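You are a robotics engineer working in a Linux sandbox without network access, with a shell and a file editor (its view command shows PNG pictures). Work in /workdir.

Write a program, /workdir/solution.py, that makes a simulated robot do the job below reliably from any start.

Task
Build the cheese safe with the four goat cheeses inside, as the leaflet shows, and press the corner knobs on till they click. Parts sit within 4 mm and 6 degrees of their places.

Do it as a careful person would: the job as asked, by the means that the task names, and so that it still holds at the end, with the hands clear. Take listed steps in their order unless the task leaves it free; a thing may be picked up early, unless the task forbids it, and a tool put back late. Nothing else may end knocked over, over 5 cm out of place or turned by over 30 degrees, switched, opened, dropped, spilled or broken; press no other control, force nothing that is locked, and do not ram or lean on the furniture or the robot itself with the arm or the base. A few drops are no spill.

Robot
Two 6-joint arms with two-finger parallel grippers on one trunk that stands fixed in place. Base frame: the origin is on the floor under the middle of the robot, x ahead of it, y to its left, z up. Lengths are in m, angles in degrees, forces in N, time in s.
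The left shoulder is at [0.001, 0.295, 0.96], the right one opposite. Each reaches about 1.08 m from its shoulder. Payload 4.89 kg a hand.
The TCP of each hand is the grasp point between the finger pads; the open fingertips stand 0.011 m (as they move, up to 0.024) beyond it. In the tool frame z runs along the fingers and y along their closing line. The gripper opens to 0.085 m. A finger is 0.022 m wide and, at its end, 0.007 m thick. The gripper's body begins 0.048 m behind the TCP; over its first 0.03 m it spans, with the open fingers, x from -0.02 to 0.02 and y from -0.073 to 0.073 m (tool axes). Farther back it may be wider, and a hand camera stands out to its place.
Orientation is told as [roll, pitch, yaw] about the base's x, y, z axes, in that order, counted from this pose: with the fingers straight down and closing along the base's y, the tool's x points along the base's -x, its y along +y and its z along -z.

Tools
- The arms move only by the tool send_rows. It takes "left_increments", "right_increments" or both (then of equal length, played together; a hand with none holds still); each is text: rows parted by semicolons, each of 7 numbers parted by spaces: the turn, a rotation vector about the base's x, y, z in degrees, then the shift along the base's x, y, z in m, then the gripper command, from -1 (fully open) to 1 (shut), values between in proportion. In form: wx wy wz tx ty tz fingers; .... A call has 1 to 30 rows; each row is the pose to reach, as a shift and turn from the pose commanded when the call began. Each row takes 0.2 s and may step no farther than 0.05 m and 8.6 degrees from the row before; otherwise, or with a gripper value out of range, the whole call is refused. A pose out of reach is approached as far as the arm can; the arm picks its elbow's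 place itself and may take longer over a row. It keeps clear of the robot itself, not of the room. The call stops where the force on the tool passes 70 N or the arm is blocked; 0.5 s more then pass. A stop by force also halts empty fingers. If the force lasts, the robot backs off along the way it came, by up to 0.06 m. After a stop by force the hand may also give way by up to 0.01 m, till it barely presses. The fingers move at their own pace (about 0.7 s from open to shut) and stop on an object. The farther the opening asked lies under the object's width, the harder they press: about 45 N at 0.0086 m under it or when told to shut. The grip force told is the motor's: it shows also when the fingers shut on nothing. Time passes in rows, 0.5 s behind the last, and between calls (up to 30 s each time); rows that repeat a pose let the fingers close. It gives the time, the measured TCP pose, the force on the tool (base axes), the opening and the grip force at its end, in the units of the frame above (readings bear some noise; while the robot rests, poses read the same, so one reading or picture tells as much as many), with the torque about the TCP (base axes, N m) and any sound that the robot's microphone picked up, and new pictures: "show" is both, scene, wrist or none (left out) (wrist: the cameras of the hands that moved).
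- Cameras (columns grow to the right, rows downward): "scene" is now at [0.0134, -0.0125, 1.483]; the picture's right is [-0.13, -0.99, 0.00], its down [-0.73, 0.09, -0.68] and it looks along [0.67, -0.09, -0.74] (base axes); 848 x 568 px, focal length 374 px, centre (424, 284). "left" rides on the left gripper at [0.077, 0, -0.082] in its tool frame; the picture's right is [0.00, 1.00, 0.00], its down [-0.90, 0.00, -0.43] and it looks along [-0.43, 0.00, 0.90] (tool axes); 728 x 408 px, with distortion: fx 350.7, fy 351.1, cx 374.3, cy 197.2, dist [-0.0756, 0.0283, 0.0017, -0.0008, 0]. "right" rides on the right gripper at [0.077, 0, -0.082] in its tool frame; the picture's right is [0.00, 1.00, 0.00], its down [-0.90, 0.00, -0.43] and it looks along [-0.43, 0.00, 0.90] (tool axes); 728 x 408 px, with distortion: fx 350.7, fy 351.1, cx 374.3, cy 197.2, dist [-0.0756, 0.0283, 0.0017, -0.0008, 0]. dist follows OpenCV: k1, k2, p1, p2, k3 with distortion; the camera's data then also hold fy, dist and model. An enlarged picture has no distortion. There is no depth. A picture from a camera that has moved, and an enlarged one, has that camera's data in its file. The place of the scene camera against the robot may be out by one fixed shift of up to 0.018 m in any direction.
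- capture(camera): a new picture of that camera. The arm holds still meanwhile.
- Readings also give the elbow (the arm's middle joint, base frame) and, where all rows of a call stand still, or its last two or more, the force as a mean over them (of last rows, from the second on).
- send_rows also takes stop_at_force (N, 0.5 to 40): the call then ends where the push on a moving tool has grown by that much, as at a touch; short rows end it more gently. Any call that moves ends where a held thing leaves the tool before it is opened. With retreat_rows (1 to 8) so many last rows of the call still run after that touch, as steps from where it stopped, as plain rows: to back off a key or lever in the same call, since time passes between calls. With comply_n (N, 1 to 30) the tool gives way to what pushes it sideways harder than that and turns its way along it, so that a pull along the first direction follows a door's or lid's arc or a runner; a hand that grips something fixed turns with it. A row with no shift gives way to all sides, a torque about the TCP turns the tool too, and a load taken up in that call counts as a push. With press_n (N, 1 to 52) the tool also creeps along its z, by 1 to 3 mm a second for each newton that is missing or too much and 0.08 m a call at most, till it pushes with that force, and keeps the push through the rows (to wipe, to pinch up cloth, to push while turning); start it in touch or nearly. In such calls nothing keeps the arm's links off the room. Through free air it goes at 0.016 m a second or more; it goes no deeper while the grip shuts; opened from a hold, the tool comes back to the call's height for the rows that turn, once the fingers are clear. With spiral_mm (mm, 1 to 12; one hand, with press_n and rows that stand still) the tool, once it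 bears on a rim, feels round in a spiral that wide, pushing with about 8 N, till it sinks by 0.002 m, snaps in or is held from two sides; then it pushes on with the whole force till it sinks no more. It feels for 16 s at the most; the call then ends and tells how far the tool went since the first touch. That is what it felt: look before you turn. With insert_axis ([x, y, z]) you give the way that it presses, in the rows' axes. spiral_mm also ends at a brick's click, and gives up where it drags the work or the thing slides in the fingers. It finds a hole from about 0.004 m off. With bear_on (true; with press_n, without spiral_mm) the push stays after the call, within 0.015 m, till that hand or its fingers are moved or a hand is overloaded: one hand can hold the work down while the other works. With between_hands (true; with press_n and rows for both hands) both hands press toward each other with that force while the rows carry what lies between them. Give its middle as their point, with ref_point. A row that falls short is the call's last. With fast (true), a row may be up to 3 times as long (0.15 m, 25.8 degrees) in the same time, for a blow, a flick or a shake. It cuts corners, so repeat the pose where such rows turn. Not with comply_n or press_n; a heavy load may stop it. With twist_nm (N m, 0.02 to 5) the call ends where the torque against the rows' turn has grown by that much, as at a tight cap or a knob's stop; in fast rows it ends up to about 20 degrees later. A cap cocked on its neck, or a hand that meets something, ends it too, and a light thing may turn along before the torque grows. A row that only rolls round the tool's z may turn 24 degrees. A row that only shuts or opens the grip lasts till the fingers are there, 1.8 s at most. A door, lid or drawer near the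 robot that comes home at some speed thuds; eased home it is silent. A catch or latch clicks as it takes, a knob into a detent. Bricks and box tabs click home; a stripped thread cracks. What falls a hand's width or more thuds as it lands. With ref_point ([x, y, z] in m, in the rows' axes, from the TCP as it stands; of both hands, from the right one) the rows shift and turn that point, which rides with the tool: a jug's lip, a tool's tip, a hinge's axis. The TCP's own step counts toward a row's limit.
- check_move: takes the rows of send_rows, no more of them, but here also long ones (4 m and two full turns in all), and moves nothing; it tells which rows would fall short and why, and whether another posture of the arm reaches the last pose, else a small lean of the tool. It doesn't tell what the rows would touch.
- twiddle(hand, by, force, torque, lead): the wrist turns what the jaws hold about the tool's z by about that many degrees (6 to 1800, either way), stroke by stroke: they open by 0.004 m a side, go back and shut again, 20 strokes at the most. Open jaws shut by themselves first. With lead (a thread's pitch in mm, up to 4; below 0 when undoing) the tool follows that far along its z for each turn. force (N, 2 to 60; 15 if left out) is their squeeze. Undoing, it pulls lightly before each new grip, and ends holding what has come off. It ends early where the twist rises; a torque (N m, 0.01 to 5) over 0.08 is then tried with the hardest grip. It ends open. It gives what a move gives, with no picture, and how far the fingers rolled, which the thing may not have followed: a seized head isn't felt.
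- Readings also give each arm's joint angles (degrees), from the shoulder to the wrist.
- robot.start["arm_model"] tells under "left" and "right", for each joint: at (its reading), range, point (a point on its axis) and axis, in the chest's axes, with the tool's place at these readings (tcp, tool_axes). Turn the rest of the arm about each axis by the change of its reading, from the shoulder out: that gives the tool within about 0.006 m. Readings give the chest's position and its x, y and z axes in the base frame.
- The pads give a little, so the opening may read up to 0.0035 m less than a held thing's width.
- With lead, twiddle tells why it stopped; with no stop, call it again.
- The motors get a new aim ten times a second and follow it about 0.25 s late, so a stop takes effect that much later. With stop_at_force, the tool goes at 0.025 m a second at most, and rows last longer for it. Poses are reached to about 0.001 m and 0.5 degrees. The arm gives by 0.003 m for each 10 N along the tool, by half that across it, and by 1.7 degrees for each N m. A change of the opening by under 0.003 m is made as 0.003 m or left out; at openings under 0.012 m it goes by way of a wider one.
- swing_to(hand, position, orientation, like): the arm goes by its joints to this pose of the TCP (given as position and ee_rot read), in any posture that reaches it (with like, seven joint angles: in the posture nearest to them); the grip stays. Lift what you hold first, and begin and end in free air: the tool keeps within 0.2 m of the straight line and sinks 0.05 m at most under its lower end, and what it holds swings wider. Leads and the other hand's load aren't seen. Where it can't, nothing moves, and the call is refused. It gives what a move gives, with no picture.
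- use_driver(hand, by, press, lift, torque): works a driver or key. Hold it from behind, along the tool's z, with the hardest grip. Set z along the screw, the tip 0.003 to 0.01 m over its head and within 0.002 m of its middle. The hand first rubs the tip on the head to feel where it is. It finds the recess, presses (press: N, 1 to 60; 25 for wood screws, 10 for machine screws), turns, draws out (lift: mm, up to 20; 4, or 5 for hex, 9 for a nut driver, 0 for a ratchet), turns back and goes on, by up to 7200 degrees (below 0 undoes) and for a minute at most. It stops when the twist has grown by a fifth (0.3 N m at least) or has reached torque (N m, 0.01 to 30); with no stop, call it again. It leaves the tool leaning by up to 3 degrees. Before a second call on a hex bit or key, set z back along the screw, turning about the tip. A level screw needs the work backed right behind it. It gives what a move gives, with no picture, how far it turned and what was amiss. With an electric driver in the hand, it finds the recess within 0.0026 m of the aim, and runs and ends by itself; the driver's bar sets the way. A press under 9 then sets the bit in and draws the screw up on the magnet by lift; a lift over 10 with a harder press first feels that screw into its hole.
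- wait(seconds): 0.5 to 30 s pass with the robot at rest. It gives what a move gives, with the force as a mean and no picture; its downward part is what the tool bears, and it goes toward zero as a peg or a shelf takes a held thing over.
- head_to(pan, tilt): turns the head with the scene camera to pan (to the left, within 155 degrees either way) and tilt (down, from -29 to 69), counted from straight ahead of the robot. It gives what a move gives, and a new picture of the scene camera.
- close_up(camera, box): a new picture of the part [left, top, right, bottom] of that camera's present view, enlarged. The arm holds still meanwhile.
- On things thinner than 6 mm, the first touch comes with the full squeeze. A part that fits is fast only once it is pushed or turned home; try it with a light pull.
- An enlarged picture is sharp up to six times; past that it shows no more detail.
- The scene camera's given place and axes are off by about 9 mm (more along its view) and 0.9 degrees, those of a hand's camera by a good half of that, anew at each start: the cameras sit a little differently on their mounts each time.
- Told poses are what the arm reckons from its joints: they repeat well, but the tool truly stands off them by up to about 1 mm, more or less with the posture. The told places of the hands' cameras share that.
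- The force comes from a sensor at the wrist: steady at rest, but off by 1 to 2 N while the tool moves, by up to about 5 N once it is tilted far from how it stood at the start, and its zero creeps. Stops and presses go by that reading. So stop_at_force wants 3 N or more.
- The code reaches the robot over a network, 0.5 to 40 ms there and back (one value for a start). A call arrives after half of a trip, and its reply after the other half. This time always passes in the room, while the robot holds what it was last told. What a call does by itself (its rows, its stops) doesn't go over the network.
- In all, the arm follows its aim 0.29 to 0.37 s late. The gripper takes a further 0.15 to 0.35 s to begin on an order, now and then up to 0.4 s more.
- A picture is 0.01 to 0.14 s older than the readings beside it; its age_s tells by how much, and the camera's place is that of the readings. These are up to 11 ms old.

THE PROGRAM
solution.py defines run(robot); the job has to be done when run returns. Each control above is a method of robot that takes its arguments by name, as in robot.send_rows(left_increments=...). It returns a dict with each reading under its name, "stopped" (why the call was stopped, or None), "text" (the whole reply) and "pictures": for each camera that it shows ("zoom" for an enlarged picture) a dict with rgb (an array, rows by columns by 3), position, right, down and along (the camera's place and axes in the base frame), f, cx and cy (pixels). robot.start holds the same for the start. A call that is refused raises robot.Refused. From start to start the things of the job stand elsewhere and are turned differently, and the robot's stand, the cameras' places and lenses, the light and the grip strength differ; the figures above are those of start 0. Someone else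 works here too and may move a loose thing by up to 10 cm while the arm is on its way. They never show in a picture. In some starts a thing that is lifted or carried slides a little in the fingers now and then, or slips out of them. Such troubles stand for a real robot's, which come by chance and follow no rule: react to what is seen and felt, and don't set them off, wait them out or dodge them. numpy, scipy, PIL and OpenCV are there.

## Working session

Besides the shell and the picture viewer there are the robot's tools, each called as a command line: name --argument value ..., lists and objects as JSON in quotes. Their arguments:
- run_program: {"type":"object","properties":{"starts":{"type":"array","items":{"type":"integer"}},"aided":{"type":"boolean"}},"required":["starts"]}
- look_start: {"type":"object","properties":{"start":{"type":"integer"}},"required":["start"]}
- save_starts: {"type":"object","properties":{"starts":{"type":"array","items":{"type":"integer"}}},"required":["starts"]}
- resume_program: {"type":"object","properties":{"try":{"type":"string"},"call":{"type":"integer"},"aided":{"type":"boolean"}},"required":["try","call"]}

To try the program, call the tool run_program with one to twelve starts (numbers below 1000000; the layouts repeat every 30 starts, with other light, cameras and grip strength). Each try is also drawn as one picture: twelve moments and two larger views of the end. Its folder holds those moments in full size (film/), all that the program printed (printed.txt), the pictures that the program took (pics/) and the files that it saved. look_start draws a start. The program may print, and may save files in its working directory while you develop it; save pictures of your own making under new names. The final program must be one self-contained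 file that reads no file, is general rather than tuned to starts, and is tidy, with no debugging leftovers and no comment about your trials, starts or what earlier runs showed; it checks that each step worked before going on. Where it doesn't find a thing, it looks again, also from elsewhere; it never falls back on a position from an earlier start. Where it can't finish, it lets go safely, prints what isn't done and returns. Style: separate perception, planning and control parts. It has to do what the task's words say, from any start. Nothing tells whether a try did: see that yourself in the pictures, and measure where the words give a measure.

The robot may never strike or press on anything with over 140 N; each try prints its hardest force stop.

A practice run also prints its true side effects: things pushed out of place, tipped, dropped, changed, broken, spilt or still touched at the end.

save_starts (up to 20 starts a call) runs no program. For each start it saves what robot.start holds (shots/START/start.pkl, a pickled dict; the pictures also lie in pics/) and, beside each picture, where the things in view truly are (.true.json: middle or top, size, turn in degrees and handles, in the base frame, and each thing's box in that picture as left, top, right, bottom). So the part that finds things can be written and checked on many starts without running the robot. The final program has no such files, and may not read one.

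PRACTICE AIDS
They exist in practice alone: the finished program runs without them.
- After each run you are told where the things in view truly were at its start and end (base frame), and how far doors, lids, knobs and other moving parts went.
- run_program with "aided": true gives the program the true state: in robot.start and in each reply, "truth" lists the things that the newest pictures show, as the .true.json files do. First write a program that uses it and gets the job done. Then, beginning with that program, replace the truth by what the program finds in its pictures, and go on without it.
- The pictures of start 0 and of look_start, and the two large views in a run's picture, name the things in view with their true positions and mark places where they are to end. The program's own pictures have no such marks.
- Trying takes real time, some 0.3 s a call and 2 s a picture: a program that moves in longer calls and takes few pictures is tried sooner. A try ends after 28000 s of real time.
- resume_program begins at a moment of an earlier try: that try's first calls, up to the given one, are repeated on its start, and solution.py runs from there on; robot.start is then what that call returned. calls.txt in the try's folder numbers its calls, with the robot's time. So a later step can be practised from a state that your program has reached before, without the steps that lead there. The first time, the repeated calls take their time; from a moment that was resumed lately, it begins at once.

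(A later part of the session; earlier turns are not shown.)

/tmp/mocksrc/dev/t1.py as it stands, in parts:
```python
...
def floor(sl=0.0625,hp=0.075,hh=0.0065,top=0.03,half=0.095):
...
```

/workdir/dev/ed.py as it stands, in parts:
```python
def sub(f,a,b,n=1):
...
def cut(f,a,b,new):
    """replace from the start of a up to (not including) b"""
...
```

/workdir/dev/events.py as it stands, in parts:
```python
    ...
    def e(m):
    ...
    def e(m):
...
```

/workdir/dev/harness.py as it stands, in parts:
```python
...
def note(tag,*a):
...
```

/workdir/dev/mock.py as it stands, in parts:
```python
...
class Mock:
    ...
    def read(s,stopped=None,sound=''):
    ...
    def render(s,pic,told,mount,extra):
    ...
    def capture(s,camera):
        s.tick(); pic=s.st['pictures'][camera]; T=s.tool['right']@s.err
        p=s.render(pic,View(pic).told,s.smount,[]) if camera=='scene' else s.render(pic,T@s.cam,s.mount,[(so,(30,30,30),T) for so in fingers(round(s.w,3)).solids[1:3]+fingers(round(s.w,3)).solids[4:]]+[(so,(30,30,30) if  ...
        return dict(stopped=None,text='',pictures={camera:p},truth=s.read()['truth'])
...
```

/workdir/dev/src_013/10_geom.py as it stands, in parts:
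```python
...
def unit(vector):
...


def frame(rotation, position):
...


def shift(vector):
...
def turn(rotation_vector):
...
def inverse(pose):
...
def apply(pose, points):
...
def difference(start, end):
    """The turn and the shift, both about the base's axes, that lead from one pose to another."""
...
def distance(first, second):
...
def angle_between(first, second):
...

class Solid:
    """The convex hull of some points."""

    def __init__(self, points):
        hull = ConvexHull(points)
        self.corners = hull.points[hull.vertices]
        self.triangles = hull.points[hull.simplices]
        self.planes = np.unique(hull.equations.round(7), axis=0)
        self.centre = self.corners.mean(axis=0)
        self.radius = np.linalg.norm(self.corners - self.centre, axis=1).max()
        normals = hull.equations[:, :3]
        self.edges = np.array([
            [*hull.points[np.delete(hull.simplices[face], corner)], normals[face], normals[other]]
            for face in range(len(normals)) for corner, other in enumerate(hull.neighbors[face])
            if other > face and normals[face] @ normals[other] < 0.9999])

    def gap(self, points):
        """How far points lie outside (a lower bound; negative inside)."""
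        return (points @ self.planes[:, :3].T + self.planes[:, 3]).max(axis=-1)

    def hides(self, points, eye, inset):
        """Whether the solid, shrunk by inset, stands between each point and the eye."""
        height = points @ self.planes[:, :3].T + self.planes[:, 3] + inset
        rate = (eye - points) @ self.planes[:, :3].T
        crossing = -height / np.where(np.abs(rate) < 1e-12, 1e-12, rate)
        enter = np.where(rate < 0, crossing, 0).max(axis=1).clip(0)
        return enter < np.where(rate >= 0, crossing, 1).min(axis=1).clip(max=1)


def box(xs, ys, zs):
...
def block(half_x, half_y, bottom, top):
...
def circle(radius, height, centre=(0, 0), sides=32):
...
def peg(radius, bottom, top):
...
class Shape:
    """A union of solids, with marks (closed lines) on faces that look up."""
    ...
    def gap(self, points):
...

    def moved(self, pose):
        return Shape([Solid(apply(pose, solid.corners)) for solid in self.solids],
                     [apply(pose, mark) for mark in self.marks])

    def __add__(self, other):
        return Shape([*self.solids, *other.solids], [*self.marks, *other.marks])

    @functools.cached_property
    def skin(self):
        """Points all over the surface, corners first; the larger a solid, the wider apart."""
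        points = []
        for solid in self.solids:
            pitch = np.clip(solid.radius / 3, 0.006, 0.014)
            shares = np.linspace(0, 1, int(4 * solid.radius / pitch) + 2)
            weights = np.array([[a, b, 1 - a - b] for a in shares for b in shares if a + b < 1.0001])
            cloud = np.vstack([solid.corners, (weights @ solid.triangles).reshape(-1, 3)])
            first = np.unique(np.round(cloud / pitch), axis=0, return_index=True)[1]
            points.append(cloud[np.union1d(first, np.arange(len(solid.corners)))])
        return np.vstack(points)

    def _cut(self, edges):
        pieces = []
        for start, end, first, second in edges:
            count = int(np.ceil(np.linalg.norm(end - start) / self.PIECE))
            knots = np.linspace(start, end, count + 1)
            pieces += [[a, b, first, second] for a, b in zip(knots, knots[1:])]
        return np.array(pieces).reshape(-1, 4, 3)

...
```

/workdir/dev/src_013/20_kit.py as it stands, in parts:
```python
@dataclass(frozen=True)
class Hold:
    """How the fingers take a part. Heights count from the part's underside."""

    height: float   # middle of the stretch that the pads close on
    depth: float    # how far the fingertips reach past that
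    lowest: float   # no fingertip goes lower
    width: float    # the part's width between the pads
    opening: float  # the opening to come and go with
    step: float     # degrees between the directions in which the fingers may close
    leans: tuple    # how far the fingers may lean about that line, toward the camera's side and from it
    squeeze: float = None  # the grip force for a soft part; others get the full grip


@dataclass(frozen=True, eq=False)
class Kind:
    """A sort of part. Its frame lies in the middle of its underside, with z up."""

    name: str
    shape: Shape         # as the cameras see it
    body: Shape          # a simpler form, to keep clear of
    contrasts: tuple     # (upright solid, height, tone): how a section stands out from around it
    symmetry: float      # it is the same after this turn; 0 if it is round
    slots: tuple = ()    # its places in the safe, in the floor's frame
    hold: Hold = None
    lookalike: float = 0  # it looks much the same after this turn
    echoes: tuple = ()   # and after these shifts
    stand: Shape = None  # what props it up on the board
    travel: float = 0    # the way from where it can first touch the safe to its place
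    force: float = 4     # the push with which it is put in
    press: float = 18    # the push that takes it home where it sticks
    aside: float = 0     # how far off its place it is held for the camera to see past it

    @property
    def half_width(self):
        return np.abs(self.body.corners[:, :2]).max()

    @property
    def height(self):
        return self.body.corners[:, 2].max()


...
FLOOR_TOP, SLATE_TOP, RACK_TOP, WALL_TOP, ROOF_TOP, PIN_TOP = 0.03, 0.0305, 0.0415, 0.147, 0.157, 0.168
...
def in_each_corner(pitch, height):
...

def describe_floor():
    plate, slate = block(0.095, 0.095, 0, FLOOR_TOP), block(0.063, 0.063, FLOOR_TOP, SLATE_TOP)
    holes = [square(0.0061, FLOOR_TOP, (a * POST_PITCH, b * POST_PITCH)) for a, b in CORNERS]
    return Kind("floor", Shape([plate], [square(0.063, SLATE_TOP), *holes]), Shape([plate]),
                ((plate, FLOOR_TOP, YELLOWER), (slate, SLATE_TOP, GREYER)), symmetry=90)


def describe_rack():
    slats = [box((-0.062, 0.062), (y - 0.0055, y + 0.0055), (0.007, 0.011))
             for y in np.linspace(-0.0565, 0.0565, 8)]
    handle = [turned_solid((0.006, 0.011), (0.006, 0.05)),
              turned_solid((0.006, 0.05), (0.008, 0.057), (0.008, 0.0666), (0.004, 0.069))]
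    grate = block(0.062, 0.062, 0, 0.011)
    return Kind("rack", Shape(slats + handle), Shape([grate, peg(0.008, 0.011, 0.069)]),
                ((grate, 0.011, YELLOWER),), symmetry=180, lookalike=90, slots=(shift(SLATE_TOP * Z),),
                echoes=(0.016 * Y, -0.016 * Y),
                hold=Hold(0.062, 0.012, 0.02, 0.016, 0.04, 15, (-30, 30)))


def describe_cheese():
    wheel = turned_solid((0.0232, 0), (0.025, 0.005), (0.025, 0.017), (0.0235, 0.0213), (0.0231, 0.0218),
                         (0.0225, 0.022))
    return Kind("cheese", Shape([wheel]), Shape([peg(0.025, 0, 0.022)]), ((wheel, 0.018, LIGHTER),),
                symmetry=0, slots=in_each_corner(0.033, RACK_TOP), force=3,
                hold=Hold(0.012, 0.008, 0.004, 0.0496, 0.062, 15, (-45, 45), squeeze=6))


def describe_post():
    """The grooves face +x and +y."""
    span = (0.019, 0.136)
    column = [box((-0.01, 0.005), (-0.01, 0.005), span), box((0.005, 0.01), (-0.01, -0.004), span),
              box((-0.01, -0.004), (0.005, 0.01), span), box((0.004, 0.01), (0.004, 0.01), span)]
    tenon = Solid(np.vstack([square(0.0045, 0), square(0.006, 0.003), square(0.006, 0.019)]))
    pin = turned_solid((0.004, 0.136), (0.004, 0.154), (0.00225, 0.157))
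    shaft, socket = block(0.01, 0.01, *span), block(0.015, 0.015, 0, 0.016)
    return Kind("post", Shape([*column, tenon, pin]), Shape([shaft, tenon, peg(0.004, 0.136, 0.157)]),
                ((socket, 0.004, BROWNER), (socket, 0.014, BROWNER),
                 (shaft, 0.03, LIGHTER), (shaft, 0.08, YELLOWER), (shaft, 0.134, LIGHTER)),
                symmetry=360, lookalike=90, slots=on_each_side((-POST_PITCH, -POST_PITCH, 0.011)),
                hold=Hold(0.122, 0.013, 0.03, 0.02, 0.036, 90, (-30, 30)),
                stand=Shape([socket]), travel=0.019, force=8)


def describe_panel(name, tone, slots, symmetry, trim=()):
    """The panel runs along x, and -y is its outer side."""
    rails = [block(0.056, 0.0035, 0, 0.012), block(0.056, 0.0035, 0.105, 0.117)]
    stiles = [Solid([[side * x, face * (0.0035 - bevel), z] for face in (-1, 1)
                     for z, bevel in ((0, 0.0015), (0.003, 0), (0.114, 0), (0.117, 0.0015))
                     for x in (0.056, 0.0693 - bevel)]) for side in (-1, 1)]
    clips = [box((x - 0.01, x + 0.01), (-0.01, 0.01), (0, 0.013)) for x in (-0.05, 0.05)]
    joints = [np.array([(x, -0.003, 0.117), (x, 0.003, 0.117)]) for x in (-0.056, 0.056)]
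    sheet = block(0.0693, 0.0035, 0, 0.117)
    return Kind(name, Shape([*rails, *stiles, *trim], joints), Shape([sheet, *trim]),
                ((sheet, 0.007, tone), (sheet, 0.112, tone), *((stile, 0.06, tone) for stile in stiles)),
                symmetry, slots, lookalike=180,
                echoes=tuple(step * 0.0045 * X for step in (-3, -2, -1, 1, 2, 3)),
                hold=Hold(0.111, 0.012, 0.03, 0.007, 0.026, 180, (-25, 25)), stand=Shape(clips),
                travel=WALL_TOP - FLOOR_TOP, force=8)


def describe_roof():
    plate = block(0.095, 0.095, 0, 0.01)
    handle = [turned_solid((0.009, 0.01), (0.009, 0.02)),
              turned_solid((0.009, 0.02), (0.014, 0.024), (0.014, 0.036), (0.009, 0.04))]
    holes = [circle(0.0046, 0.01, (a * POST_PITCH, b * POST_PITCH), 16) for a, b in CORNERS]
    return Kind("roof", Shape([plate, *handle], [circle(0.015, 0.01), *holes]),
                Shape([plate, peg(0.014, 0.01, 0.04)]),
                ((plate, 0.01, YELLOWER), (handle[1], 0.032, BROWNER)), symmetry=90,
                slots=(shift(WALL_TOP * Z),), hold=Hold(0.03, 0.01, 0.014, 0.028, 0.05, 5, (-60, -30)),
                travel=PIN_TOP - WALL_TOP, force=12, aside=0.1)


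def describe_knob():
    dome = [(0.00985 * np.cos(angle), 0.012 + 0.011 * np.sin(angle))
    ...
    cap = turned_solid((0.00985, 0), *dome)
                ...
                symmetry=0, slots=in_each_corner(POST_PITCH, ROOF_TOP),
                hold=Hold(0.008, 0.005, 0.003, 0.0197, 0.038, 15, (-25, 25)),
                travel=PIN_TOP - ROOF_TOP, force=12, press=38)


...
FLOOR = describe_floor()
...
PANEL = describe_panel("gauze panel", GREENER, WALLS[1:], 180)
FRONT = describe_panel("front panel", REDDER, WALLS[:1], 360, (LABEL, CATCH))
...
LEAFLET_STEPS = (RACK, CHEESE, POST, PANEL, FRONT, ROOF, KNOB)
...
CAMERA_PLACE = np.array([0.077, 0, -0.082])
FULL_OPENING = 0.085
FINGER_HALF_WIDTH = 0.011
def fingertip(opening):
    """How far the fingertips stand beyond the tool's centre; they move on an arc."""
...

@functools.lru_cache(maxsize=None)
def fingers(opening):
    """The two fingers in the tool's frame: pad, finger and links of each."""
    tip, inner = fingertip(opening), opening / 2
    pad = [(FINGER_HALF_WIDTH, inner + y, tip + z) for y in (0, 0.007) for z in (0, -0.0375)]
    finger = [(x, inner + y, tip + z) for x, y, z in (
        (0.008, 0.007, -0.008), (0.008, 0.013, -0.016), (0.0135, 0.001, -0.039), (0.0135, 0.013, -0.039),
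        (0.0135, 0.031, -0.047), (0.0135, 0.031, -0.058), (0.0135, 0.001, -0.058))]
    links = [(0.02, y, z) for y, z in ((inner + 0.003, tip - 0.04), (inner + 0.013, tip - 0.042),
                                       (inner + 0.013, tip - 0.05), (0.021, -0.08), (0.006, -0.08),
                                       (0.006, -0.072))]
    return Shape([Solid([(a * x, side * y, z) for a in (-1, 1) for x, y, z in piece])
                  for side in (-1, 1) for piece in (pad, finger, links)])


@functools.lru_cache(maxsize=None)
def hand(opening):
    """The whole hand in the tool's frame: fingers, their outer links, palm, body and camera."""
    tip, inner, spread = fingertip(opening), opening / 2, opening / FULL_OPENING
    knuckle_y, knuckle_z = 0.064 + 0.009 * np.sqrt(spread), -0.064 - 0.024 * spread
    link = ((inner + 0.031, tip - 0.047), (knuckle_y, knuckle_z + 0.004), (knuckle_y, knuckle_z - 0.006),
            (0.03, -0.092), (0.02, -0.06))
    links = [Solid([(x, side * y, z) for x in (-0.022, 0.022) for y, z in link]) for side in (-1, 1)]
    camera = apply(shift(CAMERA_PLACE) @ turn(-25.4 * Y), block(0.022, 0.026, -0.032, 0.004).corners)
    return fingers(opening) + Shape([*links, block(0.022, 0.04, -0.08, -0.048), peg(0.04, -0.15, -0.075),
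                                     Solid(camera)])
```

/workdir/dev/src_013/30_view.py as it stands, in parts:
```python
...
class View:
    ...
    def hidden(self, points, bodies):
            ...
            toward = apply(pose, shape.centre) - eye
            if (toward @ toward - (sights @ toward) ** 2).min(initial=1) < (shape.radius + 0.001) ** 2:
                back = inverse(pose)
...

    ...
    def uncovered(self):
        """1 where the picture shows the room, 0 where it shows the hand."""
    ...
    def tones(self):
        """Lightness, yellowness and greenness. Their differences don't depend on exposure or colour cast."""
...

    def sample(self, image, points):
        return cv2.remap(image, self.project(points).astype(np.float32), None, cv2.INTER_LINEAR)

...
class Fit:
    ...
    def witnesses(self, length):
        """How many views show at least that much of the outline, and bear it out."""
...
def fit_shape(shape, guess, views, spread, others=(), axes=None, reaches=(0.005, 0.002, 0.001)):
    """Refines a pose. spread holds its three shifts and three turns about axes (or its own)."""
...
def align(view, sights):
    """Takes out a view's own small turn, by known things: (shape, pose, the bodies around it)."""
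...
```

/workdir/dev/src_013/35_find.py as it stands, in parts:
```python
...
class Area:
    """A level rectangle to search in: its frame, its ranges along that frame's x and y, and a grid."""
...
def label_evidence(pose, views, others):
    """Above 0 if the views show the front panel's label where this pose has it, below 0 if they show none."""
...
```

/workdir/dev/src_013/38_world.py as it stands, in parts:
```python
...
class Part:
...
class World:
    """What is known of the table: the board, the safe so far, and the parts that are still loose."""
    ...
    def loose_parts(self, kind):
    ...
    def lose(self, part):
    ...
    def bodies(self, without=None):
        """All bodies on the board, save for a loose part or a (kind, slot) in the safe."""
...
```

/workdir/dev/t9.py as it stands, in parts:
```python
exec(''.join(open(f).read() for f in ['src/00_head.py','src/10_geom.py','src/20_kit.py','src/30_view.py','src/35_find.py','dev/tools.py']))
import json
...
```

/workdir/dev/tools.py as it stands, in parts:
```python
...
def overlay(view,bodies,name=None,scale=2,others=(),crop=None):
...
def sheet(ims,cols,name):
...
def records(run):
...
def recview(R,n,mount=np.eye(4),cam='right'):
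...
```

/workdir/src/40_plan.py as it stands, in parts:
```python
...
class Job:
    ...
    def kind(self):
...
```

View /workdir/view/a.png

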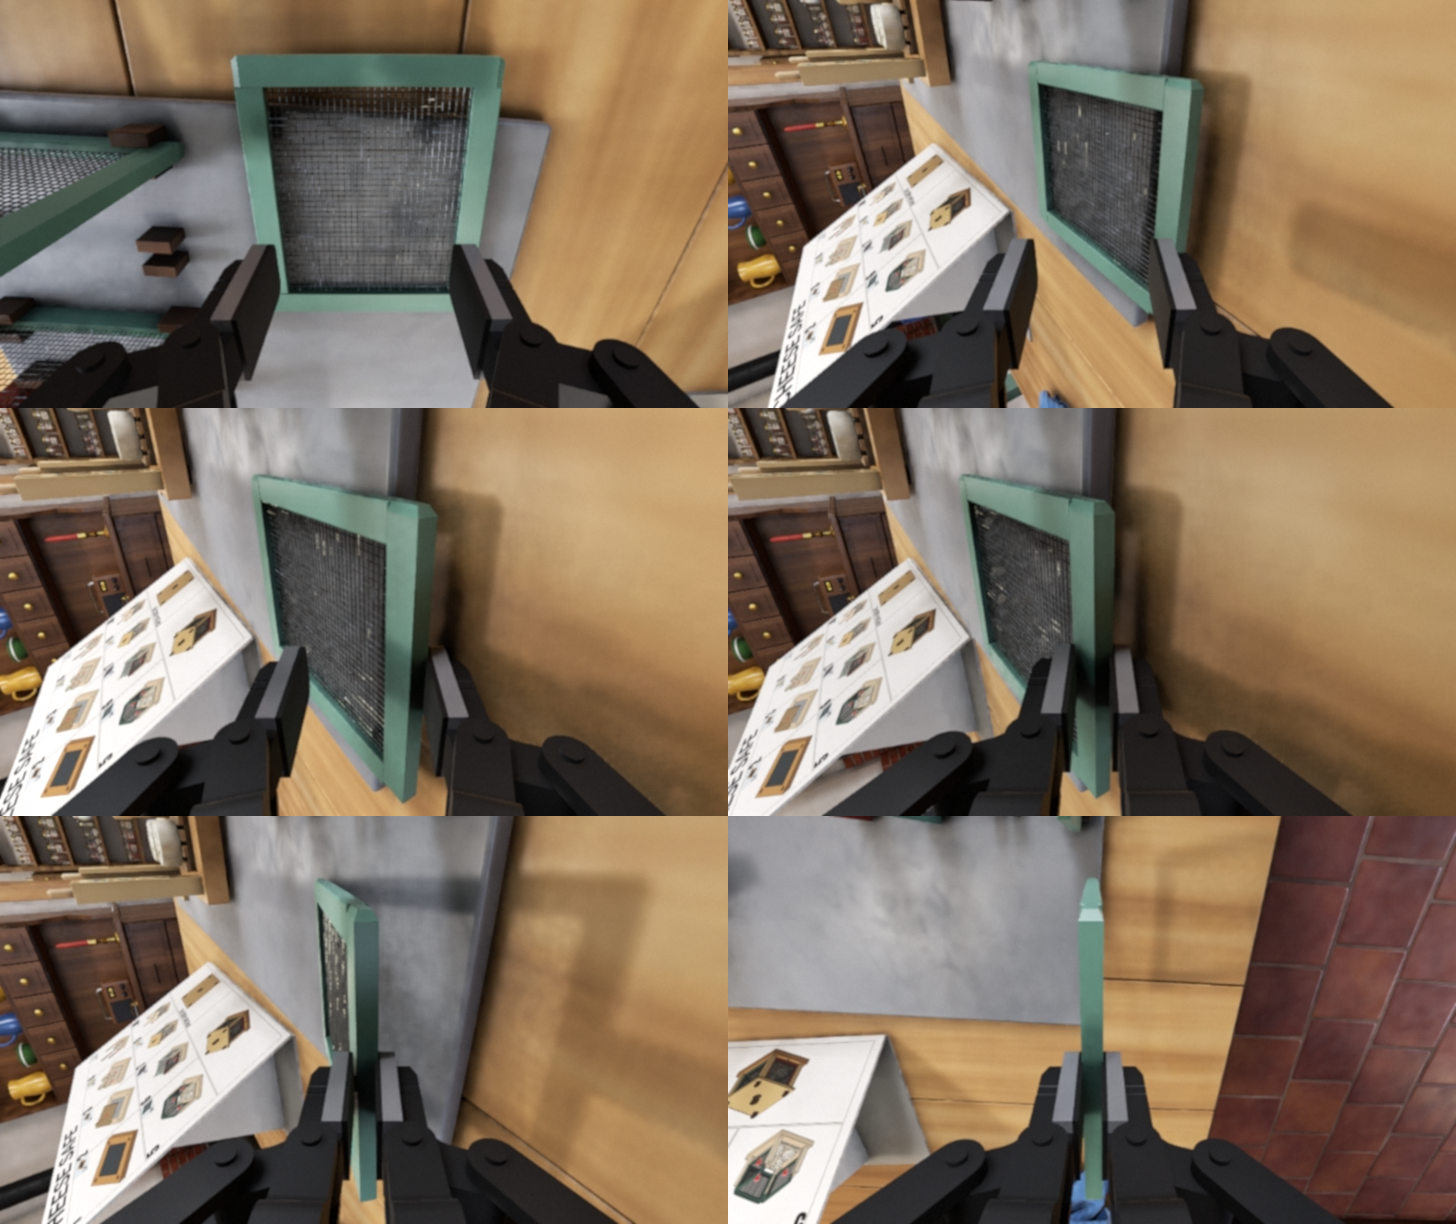

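```bash
cd /workdir; python - <<'E'
exec(open('dev/ed.py').read())
# ---------- geometry ----------
sub('10_geom.py','''class Solid:
    """The convex hull of some points."""
''','''def turn_between(first, second):
    return np.linalg.norm(difference(first, second)[0])


def tilt_of(pose):
    return angle_between(pose[:3, 2], Z)


def about(point, rotation_vector):
    return shift(point) @ turn(rotation_vector) @ shift(-np.asarray(point))


class Solid:
    """The convex hull of some points."""
''')
sub('10_geom.py','''        self.planes = np.unique''','''        self.volume = hull.volume
        self.planes = np.unique''')
sub('10_geom.py','''    def _cut(self, edges):''','''    @functools.cached_property
    def core(self):
        """Some points that lie evenly spread in the shape."""
        points = np.random.default_rng(0).uniform(self.corners.min(axis=0), self.corners.max(axis=0), (4000, 3))
        return points[self.gap(points) < -0.001][:80]

    def _cut(self, edges):''')
sub('10_geom.py','''        self.volume = hull.volume
''','')
# ---------- kit ----------
sub('20_kit.py','''@dataclass(frozen=True, eq=False)
class Kind:''','''@dataclass(frozen=True)
class Catch:
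    """How the fingers can take a part that has fallen."""

    places: tuple        # poses on the part; the fingers come down their z and close along their y
    leans: tuple         # how far the fingers may lean about that y
    depths: tuple        # how far the fingertips may reach past a place, the best first
    skews: tuple = (0,)  # how far the pads may slant to the faces until the part is lifted


@dataclass(frozen=True, eq=False)
class Kind:''')
sub('20_kit.py','''    lookalike: float = 0  # it looks much the same after this turn
    echoes: tuple = ()   # and after these shifts
''','''    catch: Catch = None
    lookalike: float = 0  # it looks much the same after this turn
    echoes: tuple = ()   # and after these shifts
    flips: tuple = ()    # and from afar, once it has fallen, after these turns about its middle
    clear: float = 0.65  # with less of its outline on edges than this, it may have fallen over
    gauze: Shape = None
''')
sub('20_kit.py','''def describe_floor():''','''def spun(heights, step):
    return tuple(shift(height * Z) @ turn(spin * Z) for height in heights for spin in range(0, 360, step))


def either_way(least, most):
    return tuple(lean for lean in range(-most, most + 1, 15) if abs(lean) >= least)


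def describe_floor():''')
sub('20_kit.py','''                echoes=(0.016 * Y, -0.016 * Y),
                hold=Hold(0.062, 0.012, 0.02, 0.016, 0.04, 15, (-30, 30)))''','''                echoes=(0.016 * Y, -0.016 * Y), flips=(90 * Z,),
                hold=Hold(0.062, 0.012, 0.02, 0.016, 0.04, 15, (-30, 30)),
                catch=Catch(spun((0.061,), 15), either_way(0, 90), (0.01,)))''')
sub('20_kit.py','''symmetry=0, slots=in_each_corner(0.033, RACK_TOP), force=3,
                hold=Hold(0.012, 0.008, 0.004, 0.0496, 0.062, 15, (-45, 45), squeeze=6))''','''symmetry=0, slots=in_each_corner(0.033, RACK_TOP), force=3, clear=0.75, flips=(180 * X,),
                hold=Hold(0.012, 0.008, 0.004, 0.0496, 0.062, 15, (-45, 45), squeeze=6),
                catch=Catch(spun((0.011,), 15), either_way(0, 120), (0.008, 0.003)))''')
sub('20_kit.py','''                hold=Hold(0.122, 0.013, 0.03, 0.02, 0.036, 90, (-30, 30)),
''','''                hold=Hold(0.122, 0.013, 0.03, 0.02, 0.036, 90, (-30, 30)), flips=(180 * X,),
                catch=Catch(spun((0.034, 0.056, 0.078, 0.1, 0.122), 90), either_way(30, 150), (0.008, 0.005, 0.002)),
''')
sub('20_kit.py','''    sheet = block(0.0693, 0.0035, 0, 0.117)
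''','''    sheet = block(0.0693, 0.0035, 0, 0.117)
    edges = tuple(shift(0.0585 * Z) @ turn(side * Y) @ shift((along, 0, out - 0.006)) @ turn(spin * Z)
                  for side, out in ((0, 0.0585), (90, 0.0693), (180, 0.0585), (270, 0.0693))
                  for along in (-0.04, -0.02, 0, 0.02, 0.04) for spin in (0, 180))
''')
sub('20_kit.py','''                hold=Hold(0.111, 0.012, 0.03, 0.007, 0.026, 180, (-25, 25)), stand=Shape(clips),
''','''                flips=(180 * X, 180 * Y, 180 * Z, 90 * Y), gauze=Shape([block(0.056, 0.0005, 0.012, 0.105)]),
                hold=Hold(0.111, 0.012, 0.03, 0.007, 0.026, 180, (-25, 25)), stand=Shape(clips),
                catch=Catch(edges, either_way(0, 45), (0.012, 0.004), (0, 18, -18, 35, -35)),
''')
sub('20_kit.py','''                travel=PIN_TOP - WALL_TOP, force=12, aside=0.1)''','''                catch=Catch(spun((0.03,), 15), either_way(0, 75), (0.01, 0.005)),
                travel=PIN_TOP - WALL_TOP, force=12, aside=0.1)''')
sub('20_kit.py','''                hold=Hold(0.008, 0.005, 0.003, 0.0197, 0.038, 15, (-25, 25)),
''','''                hold=Hold(0.008, 0.005, 0.003, 0.0197, 0.038, 15, (-25, 25)), clear=0.85,
                catch=Catch(spun((0.007,), 15), either_way(0, 120), (0.007, 0.004)),
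                flips=(180 * X, *(angle * axis for angle in (45, 90, 135) for axis in circle(1, 0, sides=8))),
''')
cut('20_kit.py','@functools.lru_cache(maxsize=None)\ndef fingers',None,'''@functools.lru_cache(maxsize=None)
def fingers(opening):
    """The two fingers in the tool's frame: pad, finger, inner and outer link of each."""
    tip, inner, spread = fingertip(opening), opening / 2, opening / FULL_OPENING
    knuckle_y, knuckle_z = 0.064 + 0.009 * np.sqrt(spread), -0.064 - 0.024 * spread
    pad = [(FINGER_HALF_WIDTH, inner + y, tip + z) for y in (0, 0.007) for z in (0, -0.0375)]
    finger = [(x, inner + y, tip + z) for x, y, z in (
        (0.008, 0.007, -0.008), (0.008, 0.013, -0.016), (0.0135, 0.001, -0.039), (0.0135, 0.013, -0.039),
        (0.0135, 0.031, -0.047), (0.0135, 0.031, -0.058), (0.0135, 0.001, -0.058))]
    inner_link = [(0.02, y, z) for y, z in (
        (inner + 0.003, tip - 0.04), (inner + 0.013, tip - 0.042), (inner + 0.013, tip - 0.05),
        (0.021, -0.08), (0.006, -0.08), (0.006, -0.072))]
    outer_link = [(0.022, y, z) for y, z in (
        (inner + 0.031, tip - 0.047), (knuckle_y, knuckle_z + 0.004), (knuckle_y, knuckle_z - 0.006),
        (0.03, -0.092), (0.02, -0.06))]
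    return Shape([Solid([(a * x, side * y, z) for a in (-1, 1) for x, y, z in piece])
                  for side in (-1, 1) for piece in (pad, finger, inner_link, outer_link)])


@functools.lru_cache(maxsize=None)
def hand(opening):
    """The whole hand in the tool's frame: fingers, palm, body and camera."""
    camera = apply(shift(CAMERA_PLACE) @ turn(-25.4 * Y), block(0.022, 0.026, -0.032, 0.004).corners)
    return fingers(opening) + Shape([block(0.022, 0.04, -0.08, -0.048), peg(0.04, -0.15, -0.075), Solid(camera)])


''')
sub('dev/mock.py','fingers(round(s.w,3)).solids[1:3]+fingers(round(s.w,3)).solids[4:]','fingers(round(s.w,3)).solids[1:3]+fingers(round(s.w,3)).solids[5:7]')
# ---------- view ----------
sub('30_view.py','''    def sample(self, image, points):''','''    def render(self, scenery):
        """For each pixel, which thing of the scenery it shows (-1 for none), and how far ahead that is."""
        grid = np.dstack(np.meshgrid(*(np.arange(0, length, 2) for length in self.size)))
        slopes = cv2.undistortPoints(((grid - self.middle) / self.focal).reshape(-1, 1, 2), np.eye(3),
                                     np.array(self.distortion, float))
        rays = np.dstack([slopes.reshape(grid.shape), np.ones(grid.shape[:2])]).astype(np.float32)
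        things, depths = np.full(grid.shape[:2], -1), np.full(grid.shape[:2], np.inf)
        for index, (shape, pose) in enumerate(scenery):
            local = inverse(self.pose) @ pose
            for solid in shape.solids:
                toward = apply(local, solid.centre)
                near = toward @ toward - (unit(rays) @ toward) ** 2 < solid.radius ** 2
                normals = solid.planes[:, :3] @ local[:3, :3].T
                rates = rays[near] @ normals.T + 1e-9
                crossings = (normals @ local[:3, 3] - solid.planes[:, 3]) / rates
                enter = np.where(rates < 0, crossings, 0).max(axis=1, initial=0)
                leave = np.where(rates > 0, crossings, np.inf).min(axis=1, initial=np.inf)
                hit = (enter > 0) & (enter < np.minimum(leave, depths[near]))
                near[near] = hit
                things[near], depths[near] = index, enter[hit]
        return tuple(image.repeat(2, axis=0).repeat(2, axis=1)[:self.size[1], :self.size[0]]
                     for image in (things, depths))

    def sample(self, image, points):''')
sub('30_view.py','''        things, depths = np.full(grid''','''        sights = unit(rays)
        things, depths = np.full(grid''')
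sub('30_view.py','(unit(rays) @ toward)','(sights @ toward)')
E
cat > src/36_stray.py <<'E'

class Palette:
    """The tones in which each sort of thing shows, learnt from views of known scenery.

    Scenery is a list of (sort, shape, pose); what lies outside it is of the sort None.
    """

    LOW, PITCH, BINS = (2.4, -0.7, -1.3), (0.1, 0.04, 0.04), (34, 55, 50)

    def __init__(self, views, scenery):
        counts = collections.defaultdict(lambda: np.zeros(self.BINS, np.float32))
        for view in views:
            cells = self.cells(view)
            for sort, mask in self.masks(view, scenery)[0].items():
                inside = cv2.erode(mask, np.ones((3, 3))) * view.uncovered > 0
                np.add.at(counts[sort].reshape(-1), cells[inside], 1)
        self.chances = {sort: ndimage.gaussian_filter(count, (2, 1, 1)).ravel() / max(count.sum(), 1)
                        for sort, count in counts.items()}

    def cells(self, view):
        indices = np.moveaxis((view.tones - self.LOW) / self.PITCH, -1, 0).astype(int)
        return np.ravel_multi_index(indices, self.BINS, mode="clip")

    @staticmethod
    def masks(view, scenery):
        """Where the view shows each sort of thing, and how far ahead."""
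        things, depths = view.render([body for _, *body in scenery])
        sorts = [sort for sort, *_ in scenery] + [None]
        return {sort: np.array([other == sort for other in sorts], np.uint8)[things] for sort in set(sorts)}, depths

    def evidence(self, kind, view, scenery):
        """For each pixel, from -1 to 1, how much better a part of this kind explains it than the scenery does."""
        cells, (masks, depths) = self.cells(view), self.masks(view, scenery)
        expected = np.max([self.chances[sort][cells] * cv2.dilate(mask, np.ones((5, 5)))
                           for sort, mask in masks.items() if sort in self.chances], axis=0)
        odds = (self.chances[kind][cells] + 1e-5) / (expected + 1e-5)
        return np.tanh(np.log(odds) / 2) * view.uncovered, depths * view.uncovered.clip(1e-6)


class Volume:
    """For each cell of the room over an area, how much the views speak for a stray part of a kind there."""

    def __init__(self, kind, views, scenery, palette, area, heights):
        self.kind, self.pitch = kind, area.pitch
        self.origin = area.pose @ shift((area.xs[0], area.ys[0], heights[0]))
        layers = np.arange(*heights, area.pitch)
        total = np.zeros((len(layers), *area.grid().shape[:2]), np.float32)
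        count = np.ones_like(total)
        for view in views:
            maps = np.float32(np.dstack(palette.evidence(kind, view, scenery)).clip(max=9))
            for index, height in enumerate(layers):
                grid = area.grid(height)
                evidence, depth = np.moveaxis(view.sample(maps, grid), -1, 0)
                shown = (grid - view.pose[:3, 3]) @ view.pose[:3, 2] < depth * (depth > 0.01)
                total[index] += shown * np.where(evidence < 0, 1.5 * evidence, evidence)
                count[index] += shown
        self.cells = (total / count).T

    def scores(self, cells, rotations, middles):
        """The mean of the cells that the part fills in each pose, given in the volume's own frame."""
        points = rotations.as_matrix() @ (self.kind.shape.core - self.kind.shape.centre).T + middles[..., None]
        indices = np.moveaxis(points / self.pitch + 0.5, 1, 0).astype(int)
        inside = ((indices >= 0) & (indices < np.reshape(cells.shape, (3, 1, 1)))).all(axis=0)
        return np.where(inside, cells.ravel()[np.ravel_multi_index(indices, cells.shape, mode="clip")], -1).mean(axis=1)

    def guesses(self, count):
        """Up to count rough poses in which the part fills the best cells, each at another place, the best first."""
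        shape, generator = self.kind.shape, np.random.default_rng(0)
        sharp = ndimage.gaussian_filter(self.cells, 0.6)
        blurred = ndimage.gaussian_filter(ndimage.maximum_filter(sharp, 3), 1)
        seeds = np.argwhere(sharp > max(0.12, 0.4 * sharp.max())) * self.pitch
        if not len(seeds):
            return []
        rotations = Rotation.random(60000, generator)
        middles = (generator.choice(seeds, len(rotations))
                   - rotations.apply(generator.choice(shape.core, len(rotations)) - shape.centre))
        best = np.argsort(-self.scores(blurred, rotations, middles))[:400]
        rotations, middles = rotations[best], middles[best]
        for cells, stride in ((blurred, 0.008), (blurred, 0.004), (sharp, 0.003), (sharp, 0.0015)):
            scores = self.scores(cells, rotations, middles)
            for _ in range(50):
                nudges = generator.normal(0, stride, (2, *middles.shape)) * (generator.random((2, *middles.shape)) < 0.5)
                turned, moved = rotations * Rotation.from_rotvec(nudges[0] / shape.radius), middles + nudges[1]
                new = self.scores(cells, turned, moved)
                better = new > scores
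                rotations[better], middles[better], scores[better] = turned[better], moved[better], new[better]
        chosen = []
        for index in np.argsort(-scores):
            if scores[index] > 0.08 and all(np.linalg.norm(middles[index] - middles[other]) > 0.02 for other in chosen):
                chosen.append(index)
        note("guesses", self.kind.name, scores[chosen[:count]])
        return [self.origin @ frame(rotations[index].as_matrix(), middles[index]) @ shift(-shape.centre)
                for index in chosen[:count]]


def measure_freely(kind, guess, views, others, doubt):
    """The fit of a part that may lie any way up, about that far from the guess."""
    swing = np.degrees(doubt / kind.shape.radius)
    reaches = [reach for reach in (0.008, 0.005, 0.003, 0.0015, 0.001) if reach <= 2 * doubt]
    return fit_shape(kind.shape, guess, views, (doubt, doubt, doubt, swing, swing, swing if kind.symmetry else 0),
                     others, axes=guess @ shift(kind.shape.centre), reaches=reaches)


def measure_stray(kind, guess, views, others, origin):
    """Fits a stray part in each way that it may be turned. Of equal fits, that with its foot nearest the origin wins."""
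    fit = measure_freely(kind, guess, views, others, 0.004)
    for _ in range(2):
        fits = [fit, *(measure_freely(kind, fit.pose @ about(kind.shape.centre, flip), views, others, 0.003)
                       for flip in kind.flips)]
        fit = max(fits, key=lambda fit: fit.quality - 0.2 * distance(fit.pose, origin)
                  + 0.1 * (kind is FRONT and label_evidence(fit.pose, views, others)))
    return fit


E
cat > dev/s1.py <<'E'
exec(open('/workdir/dev/data.py').read())
KINDS={k.name:k for k in LEAFLET_STEPS}
def world_of(s):
    w=World(Area(s['board'][0],(-.44,.445),s['board'][2])); w.floor=s['floor']
    w.built=[(KINDS[k],i) for k,i in s['built']]; w.loose=[Part(KINDS[k],p) for k,p in s['loose']]; w.stands=[Part(KINDS[k],p) for k,p in s['stands']]; return w
def scenery(w):
    b=w.board; out=[('board',Shape([box(b.xs,b.ys,(-.012,0))]),b.pose),('table',Shape([box((b.xs[0]-.13,b.xs[1]+.13),(b.ys[0]-.012,b.ys[1]+.02),(-.03,-.012))]),b.pose),(FLOOR,FLOOR.shape,w.floor)]
    parts=[*w.loose,*(Part(k,w.floor@k.slots[s]) for k,s in w.built)]
    return out+[(p.kind,p.kind.shape,p.pose) for p in parts]+[('gauze',p.kind.gauze,p.pose) for p in parts if p.kind.gauze]+[('stand',s.kind.stand,s.pose) for s in w.stands]
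def caps(R,a,b): return [i for i,e in enumerate(R) if e[0]=='capture' and e[1]['camera']=='right' and a<=i<=b]
def palette_of(run):
    R,c=records(run); n=min(c); s=c[n]; w=world_of(s); vs=[recview(R,i,s['mount']) for i in caps(R,0,n)]; w.align(vs)
    t=time.time(); P=Palette(vs,scenery(w)); print('palette %.1f'%(time.time()-t))
    print('board tone',[np.median(v.tones[Palette.masks(v,scenery(w))[0]['board']*v.uncovered>0],axis=0).round(2).tolist() for v in vs])
    return P,R,c
def test(run,kind,cp,lose_near,a,b,P=None,nv=99):
    P,R,c=palette_of(run) if P is None else (P,*records(run)); s=c[cp] if not isinstance(cp,dict) else cp; w=world_of(s)
    if lose_near is not None: w.lose(min(w.loose_parts(kind),key=lambda p:np.linalg.norm(apply(inverse(w.floor),p.pose[:3,3])[:2]-lose_near)))
    vs=[recview(R,i,s['mount']) for i in caps(R,a,b)][:nv]; w.align(vs); t=time.time()
    B=w.board; V=Volume(kind,vs,scenery(w),P,Area(B.pose,(B.xs[0]-.16,B.xs[1]+.16),(B.ys[0]-.06,B.ys[1]+.08),.004),(-.014,.22)); t1=time.time()
    G=V.guesses(3); t2=time.time(); print(run,len(vs),'views',NOTES[-1],'t %.1f %.1f'%(t1-t,t2-t1))
    fits=[measure_stray(kind,g,vs,w.bodies(),g) for g in G]
    for g,f in zip(G,fits): print('  ',apply(inverse(w.floor)@g,kind.shape.centre),'->',apply(inverse(w.floor)@f.pose,kind.shape.centre),'tilt %.0f q %.2f/%.0f'%(tilt_of(f.pose),f.quality,f.length),f.witnesses(2000*kind.shape.radius))
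    print('  fit %.1f'%(time.time()-t2)); ims=[]
    for v in vs[:3]:
        ims.append(overlay(v,[(kind.shape,f.pose) for f in fits[:1]],scale=1,others=w.bodies())); e=P.evidence(kind,v,scenery(w))[0]
        ims.append(np.dstack([e.clip(0)*255,e.clip(0)*255,(-e).clip(0)*120]).astype(np.uint8))
    sheet(ims,2,'/workdir/view/a.png'); return P
if __name__=='__main__':
    R,c=records('013_start342'); print(list(c),caps(R,119,200))
    test('013_start342',PANEL,max(k for k in c if k<119),(-.306,-.061),123,200)
E
python dev/s1.py
```

```text
[16, 25, 35, 45, 59, 73, 82, 91, 104, 114, 123, 147, 171, 195, 219, 243, 267, 291] [120, 123, 125, 127, 129, 131, 133, 135, 137, 139, 141, 143, 145, 147, 149, 151, 153, 155, 157, 159, 161, 163, 165, 167, 169, 171, 173, 175, 177, 179, 181, 183, 185, 187, 189, 191, 193, 195, 197, 199]
palette 0.7
board tone [[5.0, 0.14000000059604645, -0.07999999821186066], [4.989999771118164, 0.15000000596046448, -0.07999999821186066], [4.889999866485596, 0.1599999964237213, -0.09000000357627869], [4.909999847412109, 0.15000000596046448, -0.07999999821186066], [4.900000095367432, 0.12999999523162842, -0.07999999821186066], [4.96999979019165, 0.12999999523162842, -0.07000000029802322], [4.96999979019165, 0.12999999523162842, -0.07000000029802322]]
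013_start342 39 views ('guesses', 'gauze panel', array([0.5802, 0.2978, 0.2247], dtype=float32)) t 8.6 0.7
   [-0.2676 -0.0704  0.0596] -> [-0.2659 -0.0702  0.0581] tilt 164 q 0.83/8620 9
   [-0.2781 -0.0748  0.082 ] -> [-0.2806 -0.0795  0.0863] tilt 90 q 0.42/12402 0
   [-0.2292 -0.0636 -0.0053] -> [-0.2231 -0.0589 -0.0022] tilt 87 q 0.21/14022 3
  fit 9.3
```

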